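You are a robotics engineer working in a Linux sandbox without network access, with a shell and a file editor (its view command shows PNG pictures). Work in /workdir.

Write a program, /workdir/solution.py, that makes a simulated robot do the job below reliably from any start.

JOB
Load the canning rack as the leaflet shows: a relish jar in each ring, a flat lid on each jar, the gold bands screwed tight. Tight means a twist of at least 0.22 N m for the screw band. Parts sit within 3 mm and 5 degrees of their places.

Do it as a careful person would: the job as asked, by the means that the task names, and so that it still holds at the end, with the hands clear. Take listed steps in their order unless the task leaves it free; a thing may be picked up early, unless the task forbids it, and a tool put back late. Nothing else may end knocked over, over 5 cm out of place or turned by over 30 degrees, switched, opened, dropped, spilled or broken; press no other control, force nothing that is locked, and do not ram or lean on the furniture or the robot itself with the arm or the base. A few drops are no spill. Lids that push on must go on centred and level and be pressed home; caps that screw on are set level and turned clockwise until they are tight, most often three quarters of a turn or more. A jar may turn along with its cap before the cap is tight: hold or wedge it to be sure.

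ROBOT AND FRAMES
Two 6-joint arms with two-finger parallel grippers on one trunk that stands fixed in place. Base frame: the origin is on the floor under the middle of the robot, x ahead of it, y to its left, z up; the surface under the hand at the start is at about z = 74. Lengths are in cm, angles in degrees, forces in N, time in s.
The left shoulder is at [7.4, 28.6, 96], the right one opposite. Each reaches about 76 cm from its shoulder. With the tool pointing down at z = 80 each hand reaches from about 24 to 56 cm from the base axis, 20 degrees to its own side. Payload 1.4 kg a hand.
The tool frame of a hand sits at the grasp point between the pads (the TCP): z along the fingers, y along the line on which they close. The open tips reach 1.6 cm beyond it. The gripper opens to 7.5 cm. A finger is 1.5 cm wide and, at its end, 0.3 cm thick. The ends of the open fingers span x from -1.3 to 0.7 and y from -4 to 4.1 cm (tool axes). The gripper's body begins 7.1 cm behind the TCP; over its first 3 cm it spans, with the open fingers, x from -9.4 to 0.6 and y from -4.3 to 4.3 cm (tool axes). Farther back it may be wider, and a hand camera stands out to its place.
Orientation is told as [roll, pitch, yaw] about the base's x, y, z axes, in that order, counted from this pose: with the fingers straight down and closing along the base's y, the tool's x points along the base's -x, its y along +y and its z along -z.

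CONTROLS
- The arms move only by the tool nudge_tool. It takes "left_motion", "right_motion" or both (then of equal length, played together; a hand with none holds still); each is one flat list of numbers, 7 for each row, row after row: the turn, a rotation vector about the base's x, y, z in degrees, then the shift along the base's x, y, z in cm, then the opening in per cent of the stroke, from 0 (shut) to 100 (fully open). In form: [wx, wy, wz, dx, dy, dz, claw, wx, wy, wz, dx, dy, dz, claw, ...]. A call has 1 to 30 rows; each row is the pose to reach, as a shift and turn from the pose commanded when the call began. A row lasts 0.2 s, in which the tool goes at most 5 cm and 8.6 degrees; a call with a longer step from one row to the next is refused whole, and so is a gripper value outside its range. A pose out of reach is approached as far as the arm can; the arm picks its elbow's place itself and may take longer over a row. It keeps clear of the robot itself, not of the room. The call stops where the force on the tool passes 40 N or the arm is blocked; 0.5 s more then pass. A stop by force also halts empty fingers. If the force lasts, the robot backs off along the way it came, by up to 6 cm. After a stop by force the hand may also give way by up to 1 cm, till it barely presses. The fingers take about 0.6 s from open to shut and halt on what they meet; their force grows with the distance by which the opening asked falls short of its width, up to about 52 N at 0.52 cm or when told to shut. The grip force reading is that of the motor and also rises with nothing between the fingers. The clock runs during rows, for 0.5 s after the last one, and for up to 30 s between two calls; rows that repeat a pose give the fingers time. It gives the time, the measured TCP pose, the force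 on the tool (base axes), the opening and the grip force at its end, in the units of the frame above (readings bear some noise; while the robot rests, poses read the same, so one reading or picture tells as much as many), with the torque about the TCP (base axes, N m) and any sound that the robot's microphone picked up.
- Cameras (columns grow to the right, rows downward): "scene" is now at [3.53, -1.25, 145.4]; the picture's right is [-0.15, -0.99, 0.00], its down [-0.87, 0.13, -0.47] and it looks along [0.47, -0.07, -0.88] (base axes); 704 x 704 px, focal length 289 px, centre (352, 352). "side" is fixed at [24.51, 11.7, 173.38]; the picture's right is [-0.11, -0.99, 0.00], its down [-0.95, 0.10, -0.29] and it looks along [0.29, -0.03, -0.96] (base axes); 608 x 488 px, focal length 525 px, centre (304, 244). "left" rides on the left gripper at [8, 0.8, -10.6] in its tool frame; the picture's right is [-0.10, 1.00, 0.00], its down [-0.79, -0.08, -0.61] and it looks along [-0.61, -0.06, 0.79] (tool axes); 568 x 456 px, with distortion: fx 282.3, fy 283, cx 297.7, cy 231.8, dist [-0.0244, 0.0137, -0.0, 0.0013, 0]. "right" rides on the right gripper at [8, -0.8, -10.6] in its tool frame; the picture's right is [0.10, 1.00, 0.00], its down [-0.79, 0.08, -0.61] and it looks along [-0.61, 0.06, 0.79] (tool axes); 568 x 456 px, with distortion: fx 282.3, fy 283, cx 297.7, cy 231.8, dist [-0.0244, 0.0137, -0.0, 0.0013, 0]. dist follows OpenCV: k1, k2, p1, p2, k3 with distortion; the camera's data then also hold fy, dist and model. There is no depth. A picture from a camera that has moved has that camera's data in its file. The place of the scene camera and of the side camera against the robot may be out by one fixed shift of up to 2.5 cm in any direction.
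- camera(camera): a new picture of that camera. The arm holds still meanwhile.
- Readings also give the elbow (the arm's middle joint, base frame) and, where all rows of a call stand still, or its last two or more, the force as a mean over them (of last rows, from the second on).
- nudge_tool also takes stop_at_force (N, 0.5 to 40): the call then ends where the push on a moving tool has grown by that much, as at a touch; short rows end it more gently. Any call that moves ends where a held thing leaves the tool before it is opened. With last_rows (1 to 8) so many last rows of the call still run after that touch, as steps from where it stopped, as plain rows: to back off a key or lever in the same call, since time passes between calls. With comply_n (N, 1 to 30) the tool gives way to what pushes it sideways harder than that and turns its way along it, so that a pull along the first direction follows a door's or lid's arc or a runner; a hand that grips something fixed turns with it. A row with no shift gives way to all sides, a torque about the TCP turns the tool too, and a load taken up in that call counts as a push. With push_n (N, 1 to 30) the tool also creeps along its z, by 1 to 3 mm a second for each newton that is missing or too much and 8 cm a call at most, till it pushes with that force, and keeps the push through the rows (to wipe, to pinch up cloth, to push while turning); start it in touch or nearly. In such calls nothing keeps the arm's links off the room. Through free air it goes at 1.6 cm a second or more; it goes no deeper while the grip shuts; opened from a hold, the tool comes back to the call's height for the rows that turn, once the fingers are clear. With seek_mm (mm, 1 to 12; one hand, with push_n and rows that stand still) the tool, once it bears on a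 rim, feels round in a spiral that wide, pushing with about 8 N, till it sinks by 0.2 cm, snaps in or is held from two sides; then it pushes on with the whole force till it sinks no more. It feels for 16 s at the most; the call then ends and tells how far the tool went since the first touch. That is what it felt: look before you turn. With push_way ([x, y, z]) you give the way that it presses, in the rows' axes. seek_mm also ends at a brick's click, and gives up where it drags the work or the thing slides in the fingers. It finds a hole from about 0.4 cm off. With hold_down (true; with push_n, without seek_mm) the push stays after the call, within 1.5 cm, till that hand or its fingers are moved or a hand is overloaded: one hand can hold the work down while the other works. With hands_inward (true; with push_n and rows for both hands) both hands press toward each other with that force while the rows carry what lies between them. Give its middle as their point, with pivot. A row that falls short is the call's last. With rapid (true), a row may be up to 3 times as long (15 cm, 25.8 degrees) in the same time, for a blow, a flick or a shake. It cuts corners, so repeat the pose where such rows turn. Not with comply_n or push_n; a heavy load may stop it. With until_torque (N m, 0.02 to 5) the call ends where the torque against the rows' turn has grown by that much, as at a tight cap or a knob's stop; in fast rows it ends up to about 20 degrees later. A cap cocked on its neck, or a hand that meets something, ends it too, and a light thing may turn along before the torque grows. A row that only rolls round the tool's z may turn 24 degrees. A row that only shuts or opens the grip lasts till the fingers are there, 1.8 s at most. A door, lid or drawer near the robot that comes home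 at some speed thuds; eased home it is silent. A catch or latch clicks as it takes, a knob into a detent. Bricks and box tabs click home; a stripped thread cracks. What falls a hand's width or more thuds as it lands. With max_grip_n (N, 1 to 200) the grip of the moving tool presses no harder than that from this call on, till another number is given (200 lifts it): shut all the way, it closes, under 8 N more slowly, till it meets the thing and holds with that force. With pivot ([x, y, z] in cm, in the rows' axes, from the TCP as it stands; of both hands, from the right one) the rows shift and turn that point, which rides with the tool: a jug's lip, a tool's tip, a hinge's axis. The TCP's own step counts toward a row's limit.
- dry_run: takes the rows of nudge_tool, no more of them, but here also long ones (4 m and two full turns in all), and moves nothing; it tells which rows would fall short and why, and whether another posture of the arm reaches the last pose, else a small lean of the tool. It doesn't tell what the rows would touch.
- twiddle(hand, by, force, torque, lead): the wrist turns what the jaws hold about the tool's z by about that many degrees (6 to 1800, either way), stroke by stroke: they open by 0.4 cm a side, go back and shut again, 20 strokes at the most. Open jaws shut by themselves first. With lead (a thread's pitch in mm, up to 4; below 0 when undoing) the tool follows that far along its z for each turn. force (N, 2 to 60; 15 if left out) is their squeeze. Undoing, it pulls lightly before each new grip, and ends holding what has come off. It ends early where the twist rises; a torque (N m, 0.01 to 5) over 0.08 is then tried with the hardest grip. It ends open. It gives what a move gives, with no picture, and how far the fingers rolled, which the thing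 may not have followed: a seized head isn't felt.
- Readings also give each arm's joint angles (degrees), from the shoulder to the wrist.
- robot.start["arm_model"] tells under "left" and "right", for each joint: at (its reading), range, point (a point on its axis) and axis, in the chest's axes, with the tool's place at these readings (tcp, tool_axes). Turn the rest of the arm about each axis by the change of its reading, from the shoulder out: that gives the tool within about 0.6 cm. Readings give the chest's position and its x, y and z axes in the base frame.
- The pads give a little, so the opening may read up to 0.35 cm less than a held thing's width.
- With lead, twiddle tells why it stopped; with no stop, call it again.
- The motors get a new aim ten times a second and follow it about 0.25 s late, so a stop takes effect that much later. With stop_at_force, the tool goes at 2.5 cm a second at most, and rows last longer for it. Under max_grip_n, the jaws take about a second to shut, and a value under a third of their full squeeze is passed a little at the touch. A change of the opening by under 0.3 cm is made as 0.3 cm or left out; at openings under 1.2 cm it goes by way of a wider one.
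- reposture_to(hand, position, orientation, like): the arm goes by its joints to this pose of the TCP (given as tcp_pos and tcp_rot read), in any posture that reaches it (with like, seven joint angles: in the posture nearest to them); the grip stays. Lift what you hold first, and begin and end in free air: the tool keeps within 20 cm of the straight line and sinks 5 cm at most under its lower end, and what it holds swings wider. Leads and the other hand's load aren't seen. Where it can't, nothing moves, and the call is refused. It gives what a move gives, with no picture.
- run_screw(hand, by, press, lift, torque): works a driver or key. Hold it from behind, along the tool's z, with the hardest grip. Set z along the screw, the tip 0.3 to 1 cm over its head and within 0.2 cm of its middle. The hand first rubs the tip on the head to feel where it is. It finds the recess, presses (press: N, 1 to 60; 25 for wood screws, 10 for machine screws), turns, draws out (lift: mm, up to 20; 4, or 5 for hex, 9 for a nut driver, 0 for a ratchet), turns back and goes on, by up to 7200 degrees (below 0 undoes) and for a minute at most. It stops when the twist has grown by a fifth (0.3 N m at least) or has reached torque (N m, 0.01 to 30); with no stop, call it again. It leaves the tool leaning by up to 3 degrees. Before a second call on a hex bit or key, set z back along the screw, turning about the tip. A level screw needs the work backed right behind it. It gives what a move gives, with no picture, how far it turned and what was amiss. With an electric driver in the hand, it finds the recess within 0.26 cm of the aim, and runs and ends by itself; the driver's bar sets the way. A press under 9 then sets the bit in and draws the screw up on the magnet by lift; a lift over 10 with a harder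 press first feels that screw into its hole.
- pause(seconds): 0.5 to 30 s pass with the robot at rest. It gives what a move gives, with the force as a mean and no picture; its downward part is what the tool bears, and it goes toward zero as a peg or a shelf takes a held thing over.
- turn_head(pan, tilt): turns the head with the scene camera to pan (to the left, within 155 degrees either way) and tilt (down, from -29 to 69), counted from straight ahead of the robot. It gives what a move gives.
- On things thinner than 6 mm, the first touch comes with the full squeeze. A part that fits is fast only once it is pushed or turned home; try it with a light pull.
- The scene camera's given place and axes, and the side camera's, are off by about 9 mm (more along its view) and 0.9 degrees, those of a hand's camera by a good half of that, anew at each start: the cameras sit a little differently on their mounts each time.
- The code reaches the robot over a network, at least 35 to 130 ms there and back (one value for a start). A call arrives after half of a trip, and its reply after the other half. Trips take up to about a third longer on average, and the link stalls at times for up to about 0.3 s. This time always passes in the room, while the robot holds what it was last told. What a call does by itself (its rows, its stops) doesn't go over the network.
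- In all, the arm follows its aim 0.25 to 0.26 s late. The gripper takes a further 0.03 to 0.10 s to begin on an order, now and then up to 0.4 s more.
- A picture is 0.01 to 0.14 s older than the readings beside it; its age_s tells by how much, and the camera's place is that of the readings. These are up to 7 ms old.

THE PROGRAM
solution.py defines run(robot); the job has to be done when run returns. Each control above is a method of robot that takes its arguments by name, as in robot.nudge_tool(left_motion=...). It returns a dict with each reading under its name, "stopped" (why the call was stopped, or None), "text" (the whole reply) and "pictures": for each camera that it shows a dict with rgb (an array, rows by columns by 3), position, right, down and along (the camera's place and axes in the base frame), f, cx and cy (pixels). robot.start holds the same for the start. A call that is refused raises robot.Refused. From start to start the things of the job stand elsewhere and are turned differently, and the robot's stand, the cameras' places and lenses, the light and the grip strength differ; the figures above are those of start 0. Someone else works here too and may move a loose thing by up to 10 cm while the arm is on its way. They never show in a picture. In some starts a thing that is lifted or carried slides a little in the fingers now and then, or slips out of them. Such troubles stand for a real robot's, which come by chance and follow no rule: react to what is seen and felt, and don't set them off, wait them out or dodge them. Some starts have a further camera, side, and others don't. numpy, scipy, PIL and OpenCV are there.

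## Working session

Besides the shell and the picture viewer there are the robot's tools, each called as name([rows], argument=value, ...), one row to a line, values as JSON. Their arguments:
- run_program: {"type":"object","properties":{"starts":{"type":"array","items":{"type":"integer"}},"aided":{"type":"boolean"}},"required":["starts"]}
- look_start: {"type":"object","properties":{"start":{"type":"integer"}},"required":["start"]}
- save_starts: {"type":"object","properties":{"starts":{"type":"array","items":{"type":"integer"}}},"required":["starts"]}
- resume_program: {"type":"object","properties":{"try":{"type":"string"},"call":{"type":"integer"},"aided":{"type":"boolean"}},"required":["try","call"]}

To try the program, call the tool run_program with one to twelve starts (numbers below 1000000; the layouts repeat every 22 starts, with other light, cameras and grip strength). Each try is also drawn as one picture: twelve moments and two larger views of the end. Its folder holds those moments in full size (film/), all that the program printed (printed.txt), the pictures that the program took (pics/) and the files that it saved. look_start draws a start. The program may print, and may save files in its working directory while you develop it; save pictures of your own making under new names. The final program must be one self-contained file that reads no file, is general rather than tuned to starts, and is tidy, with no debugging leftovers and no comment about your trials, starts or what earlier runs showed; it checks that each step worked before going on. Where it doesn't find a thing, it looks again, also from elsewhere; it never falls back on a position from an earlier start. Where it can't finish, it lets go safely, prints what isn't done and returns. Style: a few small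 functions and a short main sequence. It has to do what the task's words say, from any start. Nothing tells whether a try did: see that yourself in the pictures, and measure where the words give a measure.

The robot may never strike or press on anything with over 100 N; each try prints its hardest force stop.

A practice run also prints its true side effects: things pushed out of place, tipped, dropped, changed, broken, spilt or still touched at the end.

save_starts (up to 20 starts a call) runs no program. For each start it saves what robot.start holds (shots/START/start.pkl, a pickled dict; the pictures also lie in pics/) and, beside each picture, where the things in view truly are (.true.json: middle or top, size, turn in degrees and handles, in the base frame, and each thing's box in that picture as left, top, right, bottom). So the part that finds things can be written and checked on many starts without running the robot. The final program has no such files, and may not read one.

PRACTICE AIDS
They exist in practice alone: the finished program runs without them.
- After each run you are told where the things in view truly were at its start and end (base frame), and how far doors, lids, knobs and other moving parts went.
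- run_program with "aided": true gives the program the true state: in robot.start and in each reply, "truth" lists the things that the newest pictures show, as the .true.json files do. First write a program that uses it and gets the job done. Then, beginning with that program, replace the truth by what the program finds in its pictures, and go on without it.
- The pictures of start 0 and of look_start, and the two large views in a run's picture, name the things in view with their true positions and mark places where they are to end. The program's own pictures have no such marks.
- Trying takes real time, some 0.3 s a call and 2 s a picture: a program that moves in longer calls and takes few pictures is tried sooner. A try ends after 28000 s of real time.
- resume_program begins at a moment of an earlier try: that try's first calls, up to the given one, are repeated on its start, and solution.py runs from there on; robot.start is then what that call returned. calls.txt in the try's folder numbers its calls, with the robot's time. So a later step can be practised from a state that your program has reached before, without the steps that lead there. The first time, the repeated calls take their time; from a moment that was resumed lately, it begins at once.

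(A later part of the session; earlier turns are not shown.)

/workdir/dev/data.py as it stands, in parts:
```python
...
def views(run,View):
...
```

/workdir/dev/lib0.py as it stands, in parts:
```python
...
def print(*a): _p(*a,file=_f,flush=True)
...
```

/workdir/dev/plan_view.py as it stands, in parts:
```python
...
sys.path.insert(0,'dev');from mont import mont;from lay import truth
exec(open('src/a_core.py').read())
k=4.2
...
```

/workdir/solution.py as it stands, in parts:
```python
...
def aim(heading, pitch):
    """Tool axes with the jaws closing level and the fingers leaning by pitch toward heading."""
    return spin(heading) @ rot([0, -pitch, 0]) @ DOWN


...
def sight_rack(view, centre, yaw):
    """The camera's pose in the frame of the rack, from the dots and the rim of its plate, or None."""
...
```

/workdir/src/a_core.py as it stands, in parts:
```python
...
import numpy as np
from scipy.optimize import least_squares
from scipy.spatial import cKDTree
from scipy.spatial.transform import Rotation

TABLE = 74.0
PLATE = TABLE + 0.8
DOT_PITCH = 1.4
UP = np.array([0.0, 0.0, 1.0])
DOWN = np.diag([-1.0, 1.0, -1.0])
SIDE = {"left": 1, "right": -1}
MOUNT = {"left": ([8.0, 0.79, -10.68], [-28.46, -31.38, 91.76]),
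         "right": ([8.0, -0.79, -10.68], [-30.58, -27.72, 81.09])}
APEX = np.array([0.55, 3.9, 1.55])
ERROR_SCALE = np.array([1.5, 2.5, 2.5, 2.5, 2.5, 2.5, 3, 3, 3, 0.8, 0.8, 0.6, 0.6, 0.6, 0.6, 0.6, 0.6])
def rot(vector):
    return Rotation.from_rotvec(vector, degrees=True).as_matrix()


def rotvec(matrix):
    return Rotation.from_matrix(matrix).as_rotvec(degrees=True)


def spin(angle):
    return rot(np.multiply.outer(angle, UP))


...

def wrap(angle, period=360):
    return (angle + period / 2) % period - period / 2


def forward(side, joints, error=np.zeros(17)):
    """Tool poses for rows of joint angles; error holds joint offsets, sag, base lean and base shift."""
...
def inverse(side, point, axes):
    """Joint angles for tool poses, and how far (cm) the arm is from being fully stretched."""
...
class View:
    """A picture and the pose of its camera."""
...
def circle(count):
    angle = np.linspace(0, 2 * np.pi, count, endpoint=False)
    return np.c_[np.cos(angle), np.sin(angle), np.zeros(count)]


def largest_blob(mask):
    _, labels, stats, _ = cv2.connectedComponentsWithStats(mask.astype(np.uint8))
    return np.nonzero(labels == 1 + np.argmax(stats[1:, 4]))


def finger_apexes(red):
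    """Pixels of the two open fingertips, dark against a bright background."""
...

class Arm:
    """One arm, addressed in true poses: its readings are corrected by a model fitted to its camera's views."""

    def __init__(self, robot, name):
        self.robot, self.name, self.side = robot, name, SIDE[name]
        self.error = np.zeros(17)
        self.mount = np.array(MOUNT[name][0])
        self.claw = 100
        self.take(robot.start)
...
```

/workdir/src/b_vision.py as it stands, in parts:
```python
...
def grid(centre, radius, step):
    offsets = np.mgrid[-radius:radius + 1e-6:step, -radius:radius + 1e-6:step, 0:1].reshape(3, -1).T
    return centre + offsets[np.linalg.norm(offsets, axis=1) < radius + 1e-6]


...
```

View /workdir/view/a.png

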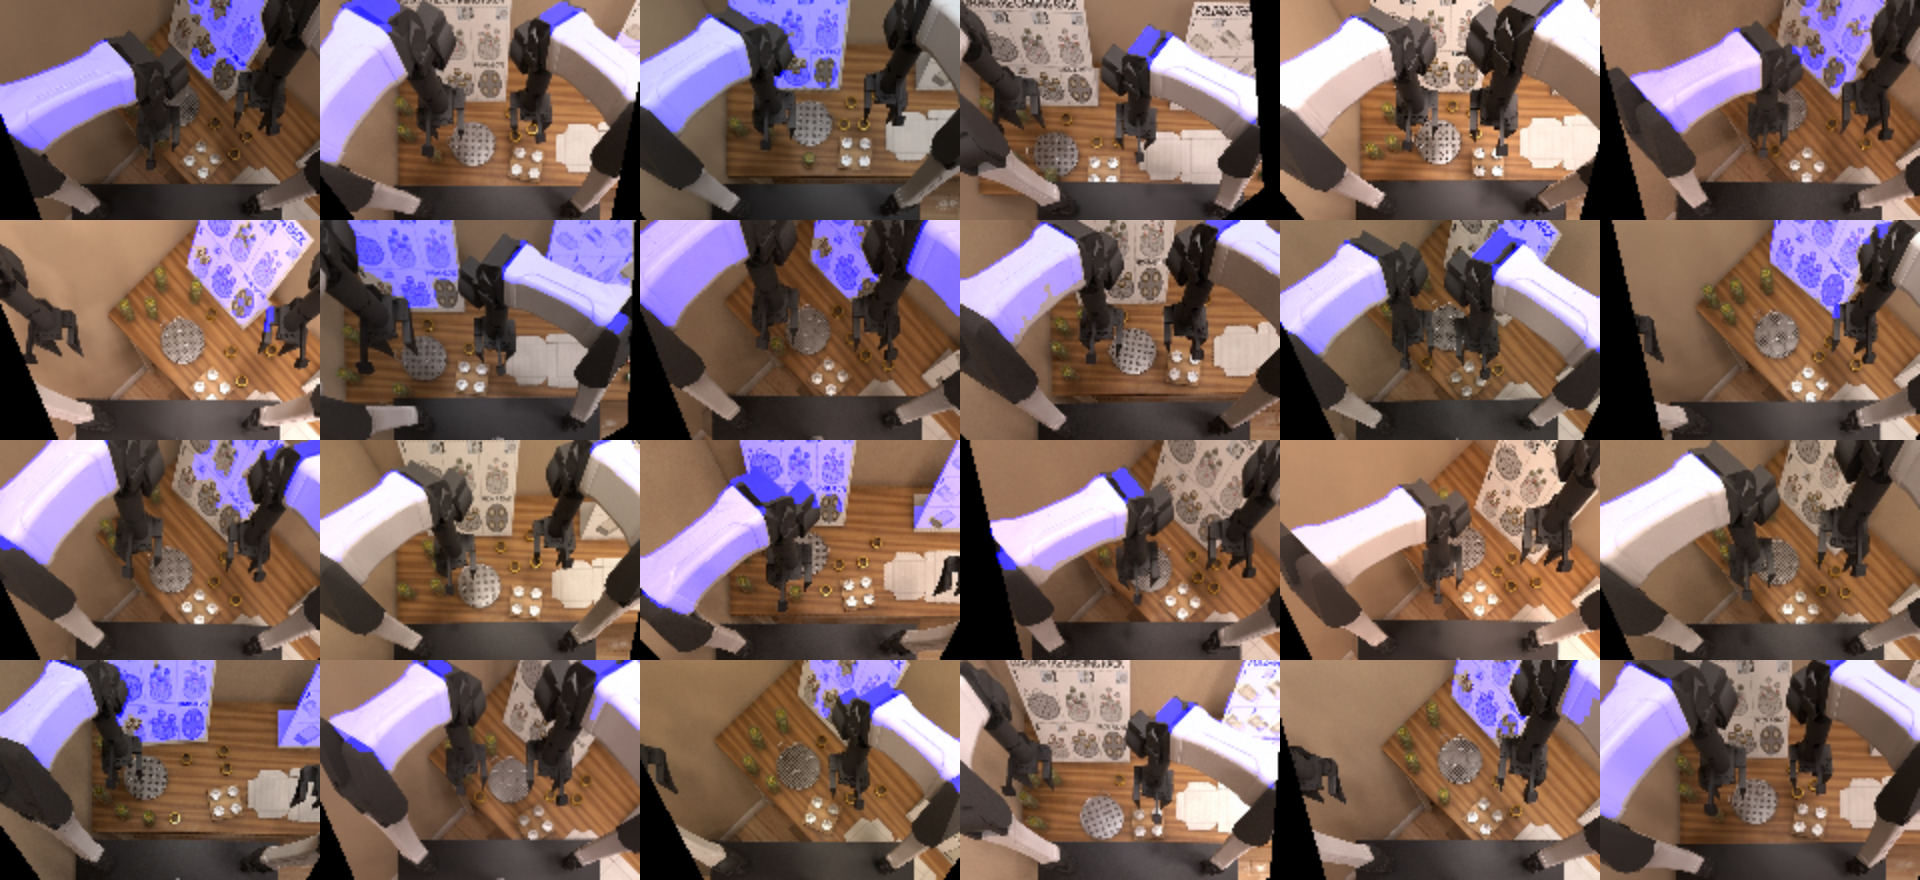

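```bash
cd /workdir && python - <<'EOF'
s=open('src/a_core.py').read()
i=s.index('def largest_blob');j=s.index('class Arm:')
open('src/a_core.py','w').write(s[:i].rstrip()+'\n')
open('src/c_rack.py','w').write('\n\n# ---------------------------------------------------------------- the rack and the fingers as landmarks\n\n'+s[i:j].rstrip()+'\n')
open('dev/old_core.py','w').write(s)
EOF
cat > src/d_arm.py <<'EOF'


# ---------------------------------------------------------------- the arms

class Trouble(Exception):
    """A step did not go as planned."""


class Arm:
    """One arm, addressed in true poses: its readings are corrected by a model fitted to its camera's views."""

    def __init__(self, robot, name):
        self.robot, self.name, self.side = robot, name, SIDE[name]
        self.shoulder = np.array([6.0, 30 * self.side, 96])
        self.error, self.mount = np.zeros(17), np.array(MOUNT[name][0])
        self.claw, self.load, self.sightings = 100, None, []
        self.take(robot.start)
        self.sent, self.goal, self.trim = self.read, self.pose, np.zeros(6)

    def take(self, reply):
        axes = Rotation.from_euler("xyz", reply[self.name + "_tcp_rot"], degrees=True).as_matrix() @ DOWN
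        self.read = np.array(reply[self.name + "_tcp_pos"]), axes
        self.width = reply[self.name + "_grip_width"]
        self.twist = reply[self.name + "_moment"][2]
        self.reply = reply

    @property
    def pose(self):
        return self.to_true(*self.read)

    def bearing(self, point):
        return np.degrees(np.arctan2(point[..., 1] - self.shoulder[1], point[..., 0] - self.shoulder[0]))

    def to_true(self, point, axes):
        joints, _ = inverse(self.side, point, axes)
        (plain,), (plain_axes,) = forward(self.side, joints)
        (true,), (true_axes,) = forward(self.side, joints, self.error)
        return true + point - plain, true_axes @ plain_axes.T @ axes

    def to_read(self, point, axes):
        read, read_axes = point, axes
        for _ in range(4):
            true, true_axes = self.to_true(read, read_axes)
            read, read_axes = read + point - true, axes @ true_axes.T @ read_axes
        return read, read_axes

    def pressing(self, point, axes, force):
        """The pose to command so that the soft joints hold the tool at this pose and press it down with force."""
        joints, _ = inverse(self.side, point, axes)
        points, turned = forward(self.side, joints + np.vstack([np.zeros(6), np.eye(6) * 0.01]))
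        torques = force * (points[0, 2] - points[1:, 2]) / 100 / np.radians(0.01)
        (bent,), (bent_axes,) = forward(self.side, joints + np.degrees(torques / STIFFNESS))
        return point + bent - points[0], bent_axes @ turned[0].T @ axes

    def look(self):
        view = View(self.robot.camera(camera=self.name)["pictures"][self.name])
        axes = view.axes @ rot(MOUNT[self.name][1]).T
        view.read = view.point - axes @ MOUNT[self.name][0], axes
        return self.locate(view)

    def locate(self, view):
        view.tool = point, axes = self.to_true(*view.read)
        view.point = point + axes @ self.mount
        view.axes = axes @ rot(self.error[14:]) @ rot(MOUNT[self.name][1])
        return view

    def find_mount(self, views):
        """Places the camera on the hand from where the open fingertips appear."""
        view = self.locate(views[0])
        rays = view.rays(finger_apexes(np.max([v.rgb[..., 0] for v in views], axis=0))) @ view.tool[1]
        rays /= np.linalg.norm(rays[:, ::2], axis=1, keepdims=True)
        self.mount = APEX * [1, 0, 1] - rays.mean(0) * 2 * APEX[1] / (rays[1, 1] - rays[0, 1])

    def send(self, poses, **options):
        """Plays read poses as rows."""
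        for first in range(0, len(poses), 30):
            point, axes = self.sent
            rows = [[*rotvec(a @ axes.T), *(p - point), self.claw] for p, a in poses[first:first + 30]]
            self.take(self.robot.nudge_tool(**{self.name + "_motion": np.ravel(rows).tolist()}, **options))
            self.sent = poses[first + len(rows) - 1]
            if self.reply["stopped"] or "out of reach" in self.reply["text"]:
                self.sent, self.goal, self.trim = self.read, self.pose, np.zeros(6)
                raise Trouble(f"the {self.name} arm stopped: {self.reply['stopped'] or 'out of reach'}")

    def follow(self, path, speed=10, rest=1, press=0):
        """An eased move through true poses at about speed cm/s."""
        self.goal = path[-1]
        path = [self.to_read(*pose) for pose in path]
        path = [self.sent] + [self.pressing(p + self.trim[:3], rot(self.trim[3:]) @ a, press) for p, a in path]
        points, turns = np.array([p for p, _ in path]), Rotation.from_matrix([a for _, a in path])
        times = np.maximum(np.linalg.norm(np.diff(points, axis=0), axis=1) / speed, (turns[1:] * turns[:-1].inv()).magnitude() / 0.68)
        times = np.r_[0, np.cumsum(times + 1e-4)]
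        steps = np.minimum(np.arange(1, 400) / 3, 1)
        count = np.searchsorted([np.minimum(steps[:n], steps[:n][::-1]).sum() for n in range(400)], times[-1] / 0.2)
        shares = np.cumsum(np.minimum(steps[:count], steps[:count][::-1]))
        moments = np.r_[shares / shares[-1], [1] * rest] * times[-1]
        rows = np.array([np.interp(moments, times, column) for column in points.T]).T
        self.send(list(zip(rows, Slerp(times, turns)(moments).as_matrix())))

    def move(self, point, axes=None, **options):
        self.follow([(point, self.goal[1] if axes is None else axes)], **options)

    def rise(self, height, **options):
        self.move(self.goal[0] + UP * height, **options)

    def jaws(self, claw, force=200):
        self.claw = claw
        self.send([self.sent] * (2 if claw else 5), max_grip_n=force)

    def settle(self, within=0.06):
        """Takes out what friction and load leave between the goal and the readings."""
        target, target_axes = self.to_read(*self.goal)
        for _ in range(4):
            miss = np.r_[target - self.read[0], rotvec(target_axes @ self.read[1].T)]
            if np.linalg.norm(miss[:3]) < within and np.linalg.norm(miss[3:]) < 10 * within:
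                break
            if np.linalg.norm(self.trim[:3] + miss[:3]) > 2.2:
                raise Trouble(f"something holds the {self.name} hand back")
            self.trim += 0.8 * miss
            self.send([(self.sent[0] + 0.8 * miss[:3], rot(0.8 * miss[3:]) @ self.sent[1])] * 2)

    def reaches(self, points, axes):
        """How many cm of stretch the arm has to spare at these poses; below zero where it cannot take them."""
        joints, _ = inverse(self.side, points, axes)
        plain, plain_axes = forward(self.side, joints)
        true, true_axes = forward(self.side, joints, self.error)
        joints, slack = inverse(self.side, points + plain - true, plain_axes @ true_axes.transpose(0, 2, 1) @ axes)
        return np.minimum(slack - 0.3, (LIMITS - abs(joints[:, 2:])).min(1) / 4)


def calibrate(arms, centre):
    """Fits the errors of the arms to their sightings of the rack; returns its centre, its turn and each misfit."""
    def misfits(values):
        rows = []
        for arm, error in zip(arms, values[3:].reshape(-1, 17) * ERROR_SCALE):
            reads, read_axes, places, frames = map(np.array, zip(*arm.sightings))
            points, axes = forward(arm.side, inverse(arm.side, reads, read_axes)[0], error)
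            racks = axes @ rot(error[14:]) @ rot(MOUNT[arm.name][1]) @ frames.transpose(0, 2, 1)
            middles = points + axes @ arm.mount - np.einsum("nij,nj->ni", racks, places)
            turns = rotvec(spin(-values[2]) @ racks)
            rows.append(np.c_[(middles - [*values[:2], PLATE]) / 0.08, turns / 0.2])
        return np.vstack(rows)

    _, axes, _, frame = arms[0].sightings[0]
    start = np.r_[centre[:2], heading_of(axes @ rot(MOUNT[arms[0].name][1]) @ frame.T), np.zeros(17 * len(arms))]
    values = least_squares(lambda v: np.r_[misfits(v).ravel(), v[3:]], start, loss="soft_l1", f_scale=2).x
    for arm, error in zip(arms, values[3:].reshape(-1, 17) * ERROR_SCALE):
        arm.error = error
        arm.goal = arm.to_true(*arm.sent)
    return np.array([*values[:2], PLATE]), values[2], np.linalg.norm(misfits(values), axis=1)
EOF
cat > src/e_bench.py <<'EOF'


# ---------------------------------------------------------------- what stands where

def chain(corners, gap):
    """Points at most gap apart along a polyline."""
    corners = np.array(corners, float)
    return np.vstack([np.linspace(a, b, int(np.linalg.norm(b - a) / gap) + 1, endpoint=False)
                      for a, b in zip(corners, corners[1:])] + [corners[-1:]])


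@functools.lru_cache
def hand_balls(claw):
    """Balls (x, y, z, radius) in the tool's frame that outline the hand."""
    x, z = chain([(0.7, -6.6), (0.65, 1.5), (-0.4, 1.5), (-1.5, 0), (-3, -2), (-4.3, -3.3), (-8.6, -5), (-8.6, -6.6)], 1).T
    inner = np.full_like(x, claw * 0.0375)
    fingers = [np.c_[x, side * y, z, 0 * x] for side in (1, -1) for y in (inner, inner + np.interp(z, [-6, 1.5], [2, 0.3]))]
    body = chain([(x, y, -7.8, 0.7) for x, y in ((-0.1, 3.6), (-8.7, 3.6), (-8.7, -3.6), (-0.1, -3.6), (-0.1, 3.6))], 1.5)
    wrist = chain([(-4.4, 0, -10.5, 3), (-4.4, 0, -16.6, 4), (-4.4, 0, -24, 4)], 3)
    return np.vstack([*fingers, body, wrist, chain([(-1.5, 0, -12.2, 0.9), (7, 0, -11.8, 0.9)], 1.5), [(8.8, 0, -11.7, 1.9)]])


class Bench:
    """The rack, what its rings hold, the loose parts and the room that the hands may use."""

    def __init__(self):
        self.centre, self.yaw = None, 0.0
        self.held = [0, 0, 0, 0]
        self.loose = {kind: [] for kind in KINDS}
        self.board, self.seen, self.room = [], [], None

    def ring(self, index):
        return self.centre + spin(self.yaw + 90 * index) @ RING

    def map_room(self, leaflet):
        """Walls are not seen, so the hands stay near the parts and the robot, and off the leaflet."""
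        hull = np.zeros(leaflet.shape, np.uint8)
        corners = np.vstack([self.seen, [(x, y, 0) for x in (0, 32) for y in (42, -42)]])
        cv2.fillConvexPoly(hull, cv2.convexHull(np.round(corners - CELLS[0, 0])[:, 1::-1].astype(np.int32)), 1)
        self.room = np.minimum(8 - distance_transform_edt(hull == 0) + distance_transform_edt(hull),
                               distance_transform_edt(~leaflet))

    def posts(self, skip=None):
        """Upright cylinders (x, y, radius, top) around all that stands about, but for the part at skip."""
        parts = [(*foot[:2], SIZE[kind][0], foot[2] + SIZE[kind][1]) for kind in KINDS for foot in self.loose[kind]]
        parts += [(*self.ring(i)[:2], 2.95, PLATE + (7.8, 8, 8.3)[n - 1]) for i, n in enumerate(self.held) if n]
        parts = [part for part in parts if skip is None or np.hypot(*(skip[:2] - part[:2])) > 2]
        handles = [self.centre + spin(self.yaw) @ (x, y, 0) for x in (11.2, -11.2) for y in (-2.7, -0.9, 0.9, 2.7)]
        return np.array(parts + [(*self.centre[:2], 11, PLATE + 0.2), (-986, 0, 1000, 89.5)]
                        + [(*self.ring(i)[:2], 3.5, PLATE + 2.9) for i in range(4)]
                        + [(*point[:2], 0.9, PLATE + 4.5) for point in handles]
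                        + [(*point[:2], 5, TABLE + 1.3) for point in self.board])

    def gaps(self, points, axes, balls, skip=None):
        """For each pose and ball: its distance beside and above each post, and its distance to the room's bounds."""
        centres = points[:, None] + balls[:, :3] @ np.swapaxes(axes, -1, -2)
        x, y, radius, top = self.posts(skip).T
        beside = np.hypot(centres[..., :1] - x, centres[..., 1:2] - y) - radius
        room = map_coordinates(self.room, np.moveaxis(centres - CELLS[0, 0], -1, 0)[:2], order=1)
        return beside, centres[..., 2:] - top, np.minimum(room, np.where(balls[:, 3], centres[..., 2] - TABLE, 9))

    def clearance(self, points, axes, claw, skip=None):
        """How far the hand stays from everything at each pose."""
        balls = hand_balls(claw)
        beside, above, room = self.gaps(points, axes, balls, skip)
        gap = np.where((beside > 0) & (above > 0), np.hypot(beside, above), np.maximum(beside, above)).min(-1)
        return (np.minimum(gap, room) - balls[:, 3]).min(1)

    def nearest_free(self, arm, point, axes):
        """The place nearest to point, on its level, that the hand can take with these axes."""
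        points = grid(point, 36, 1.5)
        points = points[arm.reaches(points, np.broadcast_to(axes, (len(points), 3, 3))) > 1.5]
        for place in points[np.argsort(np.linalg.norm(points - point, axis=1))]:
            if self.clearance(place[None], axes, 100)[0] > 1.2:
                return place
        raise Trouble("no room for the hand")


def travel(arm, bench, point, axes, **options):
    """Takes the hand to a pose: up, across no higher than needed to clear everything, and down."""
    start, start_axes = arm.goal
    headings = [arm.bearing(p) + wrap(heading_of(a @ DOWN) - arm.bearing(p)) for p, a in (arm.goal, (point, axes))]
    shares = np.linspace(0, 1, int(max(np.linalg.norm(point - start) / 1.5, abs(headings[1] - headings[0]) / 8)) + 2)
    leans = Rotation.from_matrix([spin(-headings[0]) @ start_axes, spin(-headings[1]) @ axes])
    turns = spin(np.interp(shares, [0, 1], headings)) @ Slerp([0, 1], leans)(shares).as_matrix()
    points = start + np.outer(shares, point - start)
    balls = hand_balls(arm.claw or 80)
    if arm.load:
        kind, foot, upright = arm.load
        balls = np.vstack([balls, np.c_[foot + circle(12) * SIZE[kind][0] @ upright.T, np.zeros(12)]])
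    beside, above, _ = bench.gaps(points, turns, balls)
    lifts = np.where(beside < balls[:, 3:] + 1.5, balls[:, 3:] + 1.3 - above, 0).max((1, 2))
    apart = np.maximum(abs(np.subtract.outer(*[np.arange(len(shares))] * 2)) - 1, 0)
    points[:, 2] = np.maximum(points[:, 2], np.where(lifts > 0, points[:, 2] + lifts - 1.5 * apart, 0).max(1))
    arm.trim = np.zeros(6)
    arm.follow([*zip(points, turns), (point, axes)], **{"speed": 10 if arm.load else 18, **options})
EOF
python - <<'EOF'
s=open('/workdir/src/a_core.py').read()
s=s.replace("from scipy.optimize","from scipy.ndimage import distance_transform_edt, map_coordinates\nfrom scipy.optimize").replace("import Rotation\n","import Rotation, Slerp\n")
s=s.replace("UP = np.array",'''RING = np.array([4.78, 4.78, 0])
KINDS = ("jar", "lid", "band")
SIZE = {"jar": (2.95, 7.8), "lid": (2.55, 0.3), "band": (2.9, 1.4)}
CELLS = np.moveaxis(np.mgrid[0:110, -75:90, TABLE:TABLE + 1][..., 0], 0, -1)
STIFFNESS = np.array([80, 80, 80, 10, 10, 10])
LIMITS = np.array([165, 78, 76, 110])
UP = np.array''',1)
s=s.replace("def wrap(",'''def heading_of(axes):
    return np.degrees(np.arctan2(-axes[0, 1], axes[1, 1]))


def wrap(''')
open('/workdir/src/a_core.py','w').write(s)
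EOF
python - <<'EOF'
import pickle
st=pickle.load(open('/workdir/shots/0/start.pkl','rb'))
print([j['range'] for j in st['arm_model']['left']['joints']] if 'joints' in st['arm_model']['left'] else st['arm_model']['left'])
EOF
```

```text
{'at': [44.21, 17.41, 0.0, 89.44, 73.41, 90.27, 44.02], 'range': [[-148.0, 173.0], [-88.0, 118.0], [0.0, 0.0], [2.0, 175.0], [-88.0, 88.0], [2.0, 178.0], [-118.0, 118.0]], 'point': [[6.0, 30.0, -4.09], [7.43, 28.6, 0.0], [7.43, 28.6, 0.0], [13.09, 23.09, 25.19], [31.15, 5.53, 23.83], [33.96, 2.8, 16.41], [31.12, 5.58, 12.9]], 'axis': [[0.0, 0.0, -1.0], [0.6973, 0.7168, 0.0], [0.0, 0.0, 0.0], [0.6973, 0.7168, 0.0], [0.6973, 0.7168, 0.0], [0.7168, -0.6973, -0.0047], [0.0, -0.0067, 1.0]], 'slides': [False, False, False, False, False, False, False], 'tcp': [26.72, 5.68, -0.2], 'tool_axes': [[-1.0, 0.0033, 0.0], [0.0033, 1.0, 0.0067], [0.0, 0.0067, -1.0]]}
```

```bash
cd /workdir && df -h . | tail -1; du -sh runs; cat > dev/dbg.py <<'EOF'


import pickle, traceback, sys
np.set_printoptions(precision=2,suppress=True,linewidth=200)
_f=open('out.txt','w');LOG=[];TRUTH=[];CLOCK=[0,0]
NAMES={'jar':'relish jar','lid':'flat lid','band':'screw band','rack':'canning rack'}
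def log(*a): print(f'[{CLOCK[1]} {CLOCK[0]:.0f}s]',*a,file=_f,flush=True)
class Spy:
    def __init__(s,robot): s.r=robot;s.start=robot.start;s.Refused=robot.Refused
    def __getattr__(s,n):
        def call(**k):
            r=getattr(s.r,n)(**k);CLOCK[1]+=1
            if 'time_s' in r: CLOCK[0]=r['time_s']
            if n=='camera': TRUTH[:]=r.get('truth') or []
            extra=[l for l in r['text'].split('\n') if l and not l.startswith(('left_','right_','time_s','chest','head')) and 'joints allow' not in l]
            if n=='nudge_tool' and (r['stopped'] or extra): log('   !!',r['stopped'],*extra)
            return r
        return call
def keep(view,tag,**kw):
    d={k:v for k,v in view.__dict__.items() if k not in('marks','rgb')};d['rgb']=cv2.imencode('.png',view.rgb.astype(np.uint8))[1].tobytes()
    view.index=len(LOG);LOG.append(dict(tag=tag,view=d,truth=list(TRUTH),call=CLOCK[1],fits=[],**kw))
def dump():
    if sys.exc_info()[0]: traceback.print_exc(file=_f)
    pickle.dump(LOG,open('log.pkl','wb'))
def true_of(kind,p,T=None):
    T=[t for t in (TRUTH if T is None else T) if t['name']==NAMES[kind]]
    if not T: return None
    t=dict(min(T,key=lambda t:np.linalg.norm(np.array(t['centre'])-p)));t['foot']=np.array(t['centre'])-UP*({'jar':3.9,'lid':.15,'band':.7,'rack':1.8}[kind]);return t
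EOF
cat > dev/e12.py <<'EOF'
def run(robot):
    robot=Spy(robot)
    try:
        arms=[Arm(robot,'left'),Arm(robot,'right')]
        for a in arms: a.move(np.array([25,40*a.side,101.]),aim(0,10),speed=20)
        v=View(robot.camera(camera='scene')['pictures']['scene']);keep(v,'scene')
        b=Bench();t=true_of('rack',UP);b.centre=t['foot']+[1,-1,0];b.yaw=t['yaw']+10
        for k in KINDS: b.loose[k]=[np.array(t['centre'])-UP*SIZE[k][1]/2 for t in TRUTH if t['name']==NAMES[k]]
        b.seen=np.vstack([*sum(b.loose.values(),[]),b.centre+circle(12)*9]);b.map_room(np.zeros(CELLS.shape[:2],bool))
        for arm in arms:
            vs=[]
            for swing,pitch,height in ((55,15,21),(0,5,25),(0,35,17),(-55,15,21),(-65,45,15)):
                heading=arm.bearing(b.centre)+swing*arm.side;axes=aim(heading,pitch)
                camera=b.centre+spin(heading)@[-height*np.tan(np.radians(pitch+13)),0,height]
                travel(arm,b,b.nearest_free(arm,camera-axes@arm.mount,axes),axes,rest=3)
                v=arm.look();keep(v,'cal',arm=arm.name);vs.append(v);o=sight_rack(v,b.centre,b.yaw);log(arm.name,swing,pitch,arm.goal[0],o is not None)
                if o is not None: arm.sightings.append((*v.read,*o))
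            travel(arm,b,np.array([25,40*arm.side,101.]),aim(0,10));arm.find_mount(vs)
        c,y,m=calibrate([a for a in arms if a.sightings],b.centre);log(c,y,m,true_of('rack',UP,LOG[0]['truth']))
        for a in arms: log(a.error,a.mount)
    finally: dump()
EOF
cat src/*.py dev/dbg.py dev/e12.py > solution.py; python -c "import ast;ast.parse(open('solution.py').read())"
```

```text
/dev/vda        252G  2.1G   80G   3% /
460M	runs
```

run_program(starts=[0,3,4,7,12,20], aided=true)

```text
start 0: the program ran to its end; ended at 46 s after 25 calls; force stops 0; side effects: none; picture: runs/016_start0/film.png
truly, at the start (base frame, cm): canning rack middle [57.5, 0.4, 76.6], turned -138.0 degrees; relish jar middle [54.5, 22.4, 77.9], turned 130.0 degrees; flat lid middle [29.4, -5.8, 76.4], turned -131.0 degrees; relish jar middle [65.8, 25.9, 77.9], turned 83.0 degrees; flat lid middle [23.8, -12.3, 76.4], turned -131.0 degrees; relish jar middle [38.2, 7.5, 77.9], turned -98.0 degrees; flat lid middle [35.7, -11.3, 76.4], turned -131.0 degrees; relish jar middle [76.9, 13.0, 77.9], turned -154.0 degrees; flat lid middle [30.1, -17.8, 76.4], turned -131.0 degrees; screw band middle [48.0, -18.1, 74.7], turned 134.0 degrees; screw band middle [33.1, -27.4, 74.7], turned -138.0 degrees; screw band middle [55.4, -31.4, 74.7], turned -160.0 degrees; screw band middle [41.8, -33.6, 74.7], turned 142.0 degrees; peg board middle [29.7, -11.8, 75.1], turned -131.0 degrees; white pizza box lid flap middle [21.6, -31.4, 74.1], turned to 0.0 degrees (shut 90.0, open 0.0); white pizza box lid middle [14.1, -38.9, 74.1], turned to 0.0 degrees (shut 90.0, open 0.0)
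truly, at the end (base frame, cm): canning rack middle [57.5, 0.4, 76.6], turned -138.0 degrees; relish jar middle [54.5, 22.4, 77.9], turned 130.0 degrees; flat lid middle [29.4, -5.8, 76.4], turned -131.0 degrees; relish jar middle [65.8, 25.9, 77.9], turned 83.0 degrees; flat lid middle [23.8, -12.3, 76.4], turned -131.0 degrees; relish jar middle [38.2, 7.5, 77.9], turned -98.0 degrees; flat lid middle [35.7, -11.3, 76.4], turned -131.0 degrees; relish jar middle [76.9, 13.0, 77.9], turned -154.0 degrees; flat lid middle [30.1, -17.8, 76.4], turned -131.0 degrees; screw band middle [48.0, -18.1, 74.7], turned 134.0 degrees; screw band middle [33.1, -27.4, 74.7], turned -138.0 degrees; screw band middle [55.4, -31.4, 74.7], turned -160.0 degrees; screw band middle [41.8, -33.6, 74.7], turned 142.0 degrees; white pizza box right lid wing middle [21.4, -45.8, 74.1], turned to 0.0 degrees (shut 90.0, open 0.0); white pizza box lid flap middle [21.6, -31.4, 74.1], turned to 0.0 degrees (shut 90.0, open 0.0); white pizza box lid middle [14.1, -38.9, 74.1], turned to 0.0 degrees (shut 90.0, open 0.0)
truly, parts that move: white pizza box lid flap turns from 90 (shut) to 0 (open) degrees: 0 at the start, 0 to 0 on the way, 0 at the end; white pizza box lid turns from 90 (shut) to 0 (open) degrees: 0 at the start, 0 to 0 on the way, 0 at the end; white pizza box right lid wing turns from 90 (shut) to 0 (open) degrees: 0 at the start, 0 to 0 on the way, 0 at the end

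start 3: the program ran to its end; ended at 47 s after 25 calls; force stops 0; side effects: none; picture: runs/016_start3/film.png
truly, at the start (base frame, cm): canning rack middle [32.4, 41.0, 76.6], turned -90.0 degrees; relish jar middle [29.4, 59.5, 77.9], turned 49.0 degrees; flat lid middle [19.7, 22.0, 76.4], turned -92.0 degrees; relish jar middle [50.5, 56.9, 77.9], turned 121.0 degrees; flat lid middle [19.4, 13.4, 76.4], turned -92.0 degrees; relish jar middle [21.5, 41.7, 77.8], turned -102.0 degrees; flat lid middle [28.1, 21.7, 76.4], turned -92.0 degrees; relish jar middle [53.1, 70.2, 77.9], turned -21.0 degrees; flat lid middle [27.8, 13.1, 76.4], turned -92.0 degrees; screw band middle [38.6, 21.1, 74.7], turned 173.0 degrees; screw band middle [39.1, 10.4, 74.7], turned 54.0 degrees; screw band middle [49.8, 36.0, 74.7], turned -140.0 degrees; screw band middle [49.5, 8.1, 74.7], turned -143.0 degrees; white pizza box lid flap middle [32.5, -1.9, 74.1], turned to 0.0 degrees (shut 90.0, open 0.0); peg board middle [23.7, 17.5, 75.1], turned -92.0 degrees; white pizza box left lid wing middle [22.4, -12.2, 74.1], turned to 0.0 degrees (shut 90.0, open 0.0)
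truly, at the end (base frame, cm): canning rack middle [32.4, 41.0, 76.6], turned -90.0 degrees; relish jar middle [29.4, 59.5, 77.9], turned 49.0 degrees; flat lid middle [19.7, 22.0, 76.4], turned -92.0 degrees; relish jar middle [50.5, 56.9, 77.9], turned 121.0 degrees; flat lid middle [19.4, 13.4, 76.4], turned -92.0 degrees; relish jar middle [21.5, 41.7, 77.8], turned -102.0 degrees; flat lid middle [28.1, 21.7, 76.4], turned -92.0 degrees; relish jar middle [53.1, 70.2, 77.9], turned -21.0 degrees; flat lid middle [27.8, 13.1, 76.4], turned -92.0 degrees; screw band middle [38.6, 21.1, 74.7], turned 173.0 degrees; screw band middle [39.1, 10.4, 74.7], turned 54.0 degrees; screw band middle [49.8, 36.0, 74.7], turned -140.0 degrees; screw band middle [49.5, 8.1, 74.7], turned -143.0 degrees; white pizza box left side middle [21.4, -35.2, 74.1], turned to 0.0 degrees (shut 90.0, open 0.0); white pizza box left front ear middle [21.5, -46.9, 74.1], turned to -0.0 degrees (shut 90.0, open 0.0); white pizza box middle [32.5, -35.2, 74.1], turned 0.0 degrees
truly, parts that move: white pizza box lid flap turns from 90 (shut) to 0 (open) degrees: 0 at the start, 0 to 0 on the way, 0 at the end; white pizza box left lid wing turns from 90 (shut) to 0 (open) degrees: 0 at the start, 0 to 0 on the way, 0 at the end; white pizza box left side turns from 90 (shut) to 0 (open) degrees: 0 at the start, 0 to 0 on the way, 0 at the end; white pizza box front wall turns from 90 (shut) to 0 (open) degrees: -0 at the start, -0 to -0 on the way, -0 at the end; white pizza box left front ear turns from 90 (shut) to 0 (open) degrees: -0 at the start, -0 to -0 on the way, -0 at the end

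start 4: the program ran to its end; ended at 48 s after 25 calls; force stops 0; side effects: none; picture: runs/016_start4/film.png
truly, at the start (base frame, cm): canning rack middle [37.7, 10.4, 76.6], turned -90.0 degrees; relish jar middle [32.1, 40.4, 77.9], turned -46.0 degrees; flat lid middle [22.9, -9.5, 76.4], turned -90.0 degrees; relish jar middle [35.7, 31.1, 77.9], turned -83.0 degrees; flat lid middle [22.9, -18.1, 76.4], turned -90.0 degrees; relish jar middle [50.3, 32.8, 77.9], turned -65.0 degrees; flat lid middle [31.3, -9.5, 76.4], turned -90.0 degrees; relish jar middle [56.2, 19.6, 77.9], turned 17.0 degrees; flat lid middle [31.3, -18.1, 76.4], turned -90.0 degrees; screw band middle [41.8, -7.7, 74.7], turned -89.0 degrees; screw band middle [55.2, 3.5, 74.7], turned -53.0 degrees; screw band middle [52.4, -6.4, 74.7], turned -158.0 degrees; screw band middle [65.8, -22.9, 74.7], turned -11.0 degrees; peg board middle [27.1, -13.8, 75.1], turned -90.0 degrees; white pizza box lid flap middle [37.5, -31.9, 74.1], turned to 0.0 degrees (shut 90.0, open 0.0); canning leaflet middle [72.0, 10.2, 87.3], turned -92.0 degrees
truly, at the end (base frame, cm): canning rack middle [37.7, 10.4, 76.6], turned -90.0 degrees; relish jar middle [32.1, 40.4, 77.9], turned -46.0 degrees; flat lid middle [22.9, -9.5, 76.4], turned -90.0 degrees; relish jar middle [35.7, 31.1, 77.9], turned -83.0 degrees; flat lid middle [22.9, -18.1, 76.4], turned -90.0 degrees; relish jar middle [50.3, 32.8, 77.9], turned -65.0 degrees; flat lid middle [31.3, -9.5, 76.4], turned -90.0 degrees; relish jar middle [56.2, 19.6, 77.9], turned 17.0 degrees; flat lid middle [31.3, -18.1, 76.4], turned -90.0 degrees; screw band middle [41.8, -7.7, 74.7], turned -89.0 degrees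; screw band middle [55.2, 3.5, 74.7], turned -53.0 degrees; screw band middle [52.4, -6.4, 74.7], turned -158.0 degrees; screw band middle [65.8, -22.9, 74.7], turned -11.0 degrees; white pizza box left lid wing middle [27.4, -42.2, 74.1], turned to 0.0 degrees (shut 90.0, open 0.0); white pizza box lid middle [37.5, -42.5, 74.1], turned to 0.0 degrees (shut 90.0, open 0.0); white pizza box left back ear middle [26.5, -53.6, 74.1], turned to 0.0 degrees (shut 90.0, open 0.0)
truly, parts that move: white pizza box lid flap turns from 90 (shut) to 0 (open) degrees: 0 at the start, 0 to 0 on the way, 0 at the end; white pizza box left lid wing turns from 90 (shut) to 0 (open) degrees: 0 at the start, 0 to 0 on the way, 0 at the end; white pizza box lid turns from 90 (shut) to 0 (open) degrees: 0 at the start, 0 to 0 on the way, 0 at the end; white pizza box left back ear turns from 90 (shut) to 0 (open) degrees: 0 at the start, 0 to 0 on the way, 0 at the end

start 7: the program ran to its end; ended at 46 s after 25 calls; force stops 0; side effects: none; picture: runs/016_start7/film.png
truly, at the start (base frame, cm): canning rack middle [38.5, 35.0, 76.6], turned -90.0 degrees; relish jar middle [29.0, 68.9, 77.9], turned 149.0 degrees; flat lid middle [25.0, 16.4, 76.4], turned -98.0 degrees; relish jar middle [50.0, 54.5, 77.9], turned 26.0 degrees; flat lid middle [23.9, 7.9, 76.4], turned -98.0 degrees; relish jar middle [47.7, 66.3, 77.9], turned -29.0 degrees; flat lid middle [33.4, 15.3, 76.4], turned -98.0 degrees; relish jar middle [22.0, 44.0, 77.9], turned 96.0 degrees; flat lid middle [32.2, 6.7, 76.4], turned -98.0 degrees; screw band middle [54.7, 32.9, 74.7], turned 20.0 degrees; screw band middle [45.1, 2.1, 74.7], turned -110.0 degrees; screw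 band middle [58.9, 1.8, 74.7], turned -75.0 degrees; screw band middle [43.2, 12.9, 74.7], turned 70.0 degrees; peg board middle [28.6, 11.6, 75.1], turned -98.0 degrees; white pizza box lid flap middle [37.5, -6.9, 74.1], turned to 0.0 degrees (shut 90.0, open 0.0); white pizza box left lid wing middle [27.4, -17.2, 74.1], turned to 0.0 degrees (shut 90.0, open 0.0)
truly, at the end (base frame, cm): canning rack middle [38.5, 35.0, 76.6], turned -90.0 degrees; relish jar middle [29.0, 68.9, 77.9], turned 149.0 degrees; flat lid middle [25.0, 16.4, 76.4], turned -98.0 degrees; relish jar middle [50.0, 54.5, 77.9], turned 26.0 degrees; flat lid middle [23.9, 7.9, 76.4], turned -98.0 degrees; relish jar middle [47.7, 66.3, 77.9], turned -29.0 degrees; flat lid middle [33.4, 15.3, 76.4], turned -98.0 degrees; relish jar middle [22.0, 44.0, 77.9], turned 96.0 degrees; flat lid middle [32.2, 6.7, 76.4], turned -98.0 degrees; screw band middle [54.7, 32.9, 74.7], turned 20.0 degrees; screw band middle [45.1, 2.1, 74.7], turned -110.0 degrees; screw band middle [58.9, 1.8, 74.7], turned -75.0 degrees; screw band middle [43.2, 12.9, 74.7], turned 70.0 degrees; white pizza box left side middle [26.4, -40.2, 74.1], turned to 0.0 degrees (shut 90.0, open 0.0); white pizza box left back ear middle [26.5, -28.6, 74.1], turned to 0.0 degrees (shut 90.0, open 0.0); white pizza box left front ear middle [26.4, -51.9, 74.1], turned to -0.0 degrees (shut 90.0, open 0.0)
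truly, parts that move: white pizza box lid flap turns from 90 (shut) to 0 (open) degrees: 0 at the start, 0 to 0 on the way, 0 at the end; white pizza box left lid wing turns from 90 (shut) to 0 (open) degrees: 0 at the start, 0 to 0 on the way, 0 at the end; white pizza box left side turns from 90 (shut) to 0 (open) degrees: 0 at the start, 0 to 0 on the way, 0 at the end; white pizza box left back ear turns from 90 (shut) to 0 (open) degrees: 0 at the start, 0 to 0 on the way, 0 at the end; white pizza box left front ear turns from 90 (shut) to 0 (open) degrees: -0 at the start, -0 to -0 on the way, -0 at the end; white pizza box lid turns from 90 (shut) to 0 (open) degrees: 0 at the start, 0 to 0 on the way, 0 at the end

start 12: the program ran to its end; ended at 48 s after 25 calls; force stops 0; side effects: none; picture: runs/016_start12/film.png
truly, at the start (base frame, cm): canning rack middle [44.3, 4.9, 76.6], turned 58.0 degrees; relish jar middle [61.5, 34.8, 77.9], turned 116.0 degrees; flat lid middle [25.9, -3.5, 76.4], turned -135.0 degrees; relish jar middle [53.8, 30.8, 77.9], turned -46.0 degrees; flat lid middle [19.8, -9.6, 76.4], turned -135.0 degrees; relish jar middle [58.9, 21.1, 77.9], turned -83.0 degrees; flat lid middle [31.8, -9.5, 76.4], turned -135.0 degrees; relish jar middle [80.3, 13.3, 77.9], turned -71.0 degrees; flat lid middle [25.7, -15.6, 76.4], turned -135.0 degrees; screw band middle [39.4, -16.6, 74.7], turned -137.0 degrees; screw band middle [30.6, -27.5, 74.7], turned -80.0 degrees; screw band middle [52.2, -21.6, 74.7], turned -44.0 degrees; screw band middle [56.3, -32.7, 74.7], turned -115.0 degrees; peg board middle [25.8, -9.6, 75.1], turned -135.0 degrees; white pizza box lid flap middle [18.1, -27.9,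 74.1], turned to 0.0 degrees (shut 90.0, open 0.0); white pizza box right lid wing middle [17.9, -42.3, 74.1], turned to 0.0 degrees (shut 90.0, open 0.0)
truly, at the end (base frame, cm): canning rack middle [44.3, 4.9, 76.6], turned 58.0 degrees; relish jar middle [61.5, 34.8, 77.9], turned 116.0 degrees; flat lid middle [25.9, -3.5, 76.4], turned -135.0 degrees; relish jar middle [53.8, 30.8, 77.9], turned -46.0 degrees; flat lid middle [19.8, -9.6, 76.4], turned -135.0 degrees; relish jar middle [58.9, 21.1, 77.9], turned -83.0 degrees; flat lid middle [31.8, -9.5, 76.4], turned -135.0 degrees; relish jar middle [80.3, 13.3, 77.9], turned -71.0 degrees; flat lid middle [25.7, -15.6, 76.4], turned -135.0 degrees; screw band middle [39.4, -16.6, 74.7], turned -137.0 degrees; screw band middle [30.6, -27.5, 74.7], turned -80.0 degrees; screw band middle [52.2, -21.6, 74.7], turned -44.0 degrees; screw band middle [56.3, -32.7, 74.7], turned -115.0 degrees; white pizza box right lid wing middle [17.9, -42.3, 74.1], turned to 0.0 degrees (shut 90.0, open 0.0); white pizza box lid flap middle [18.1, -27.9, 74.1], turned to 0.0 degrees (shut 90.0, open 0.0); white pizza box lid middle [10.6, -35.4, 74.1], turned to 0.0 degrees (shut 90.0, open 0.0)
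truly, parts that move: white pizza box lid flap turns from 90 (shut) to 0 (open) degrees: 0 at the start, 0 to 0 on the way, 0 at the end; white pizza box right lid wing turns from 90 (shut) to 0 (open) degrees: 0 at the start, 0 to 0 on the way, 0 at the end; white pizza box lid turns from 90 (shut) to 0 (open) degrees: 0 at the start, 0 to 0 on the way, 0 at the end

start 20: the program ran to its end; ended at 46 s after 25 calls; force stops 0; side effects: none; picture: runs/016_start20/film.png
truly, at the start (base frame, cm): canning rack middle [55.5, 8.1, 76.6], turned -135.0 degrees; relish jar middle [44.8, 19.9, 77.9], turned -127.0 degrees; flat lid middle [29.7, 2.0, 76.4], turned -113.0 degrees; relish jar middle [75.2, 15.7, 77.9], turned -52.0 degrees; flat lid middle [26.3, -5.9, 76.4], turned -113.0 degrees; relish jar middle [66.8, 27.6, 77.9], turned 75.0 degrees; flat lid middle [37.4, -1.3, 76.4], turned -113.0 degrees; relish jar middle [53.6, 30.1, 77.9], turned 58.0 degrees; flat lid middle [34.0, -9.2, 76.4], turned -113.0 degrees; screw band middle [68.8, -3.4, 74.7], turned 138.0 degrees; screw band middle [44.5, -33.6, 74.7], turned 39.0 degrees; screw band middle [52.7, -15.3, 74.7], turned -138.0 degrees; screw band middle [40.5, -18.2, 74.7], turned -42.0 degrees; peg board middle [31.8, -3.6, 75.1], turned -113.0 degrees; white pizza box lid flap middle [25.1, -20.8, 74.1], turned to 0.0 degrees (shut 90.0, open 0.0); white pizza box lid middle [17.6, -28.3, 74.1], turned to 0.0 degrees (shut 90.0, open 0.0)
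truly, at the end (base frame, cm): canning rack middle [55.5, 8.1, 76.6], turned -135.0 degrees; relish jar middle [44.8, 19.9, 77.9], turned -127.0 degrees; flat lid middle [29.7, 2.0, 76.4], turned -113.0 degrees; relish jar middle [75.2, 15.7, 77.9], turned -52.0 degrees; flat lid middle [26.3, -5.9, 76.4], turned -113.0 degrees; relish jar middle [66.8, 27.6, 77.9], turned 75.0 degrees; flat lid middle [37.4, -1.3, 76.4], turned -113.0 degrees; relish jar middle [53.6, 30.1, 77.9], turned 58.0 degrees; flat lid middle [34.0, -9.2, 76.4], turned -113.0 degrees; screw band middle [68.8, -3.4, 74.7], turned 138.0 degrees; screw band middle [44.5, -33.6, 74.7], turned 39.0 degrees; screw band middle [52.7, -15.3, 74.7], turned -138.0 degrees; screw band middle [40.5, -18.2, 74.7], turned -42.0 degrees; white pizza box right lid wing middle [25.0, -35.2, 74.1], turned to 0.0 degrees (shut 90.0, open 0.0); white pizza box right back ear middle [17.6, -44.0, 74.1], turned to 0.0 degrees (shut 90.0, open 0.0); white pizza box lid middle [17.6, -28.3, 74.1], turned to 0.0 degrees (shut 90.0, open 0.0)
truly, parts that move: white pizza box lid flap turns from 90 (shut) to 0 (open) degrees: 0 at the start, 0 to 0 on the way, 0 at the end; white pizza box lid turns from 90 (shut) to 0 (open) degrees: 0 at the start, 0 to 0 on the way, 0 at the end; white pizza box right lid wing turns from 90 (shut) to 0 (open) degrees: 0 at the start, 0 to 0 on the way, 0 at the end; white pizza box right back ear turns from 90 (shut) to 0 (open) degrees: 0 at the start, 0 to 0 on the way, 0 at the end
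```

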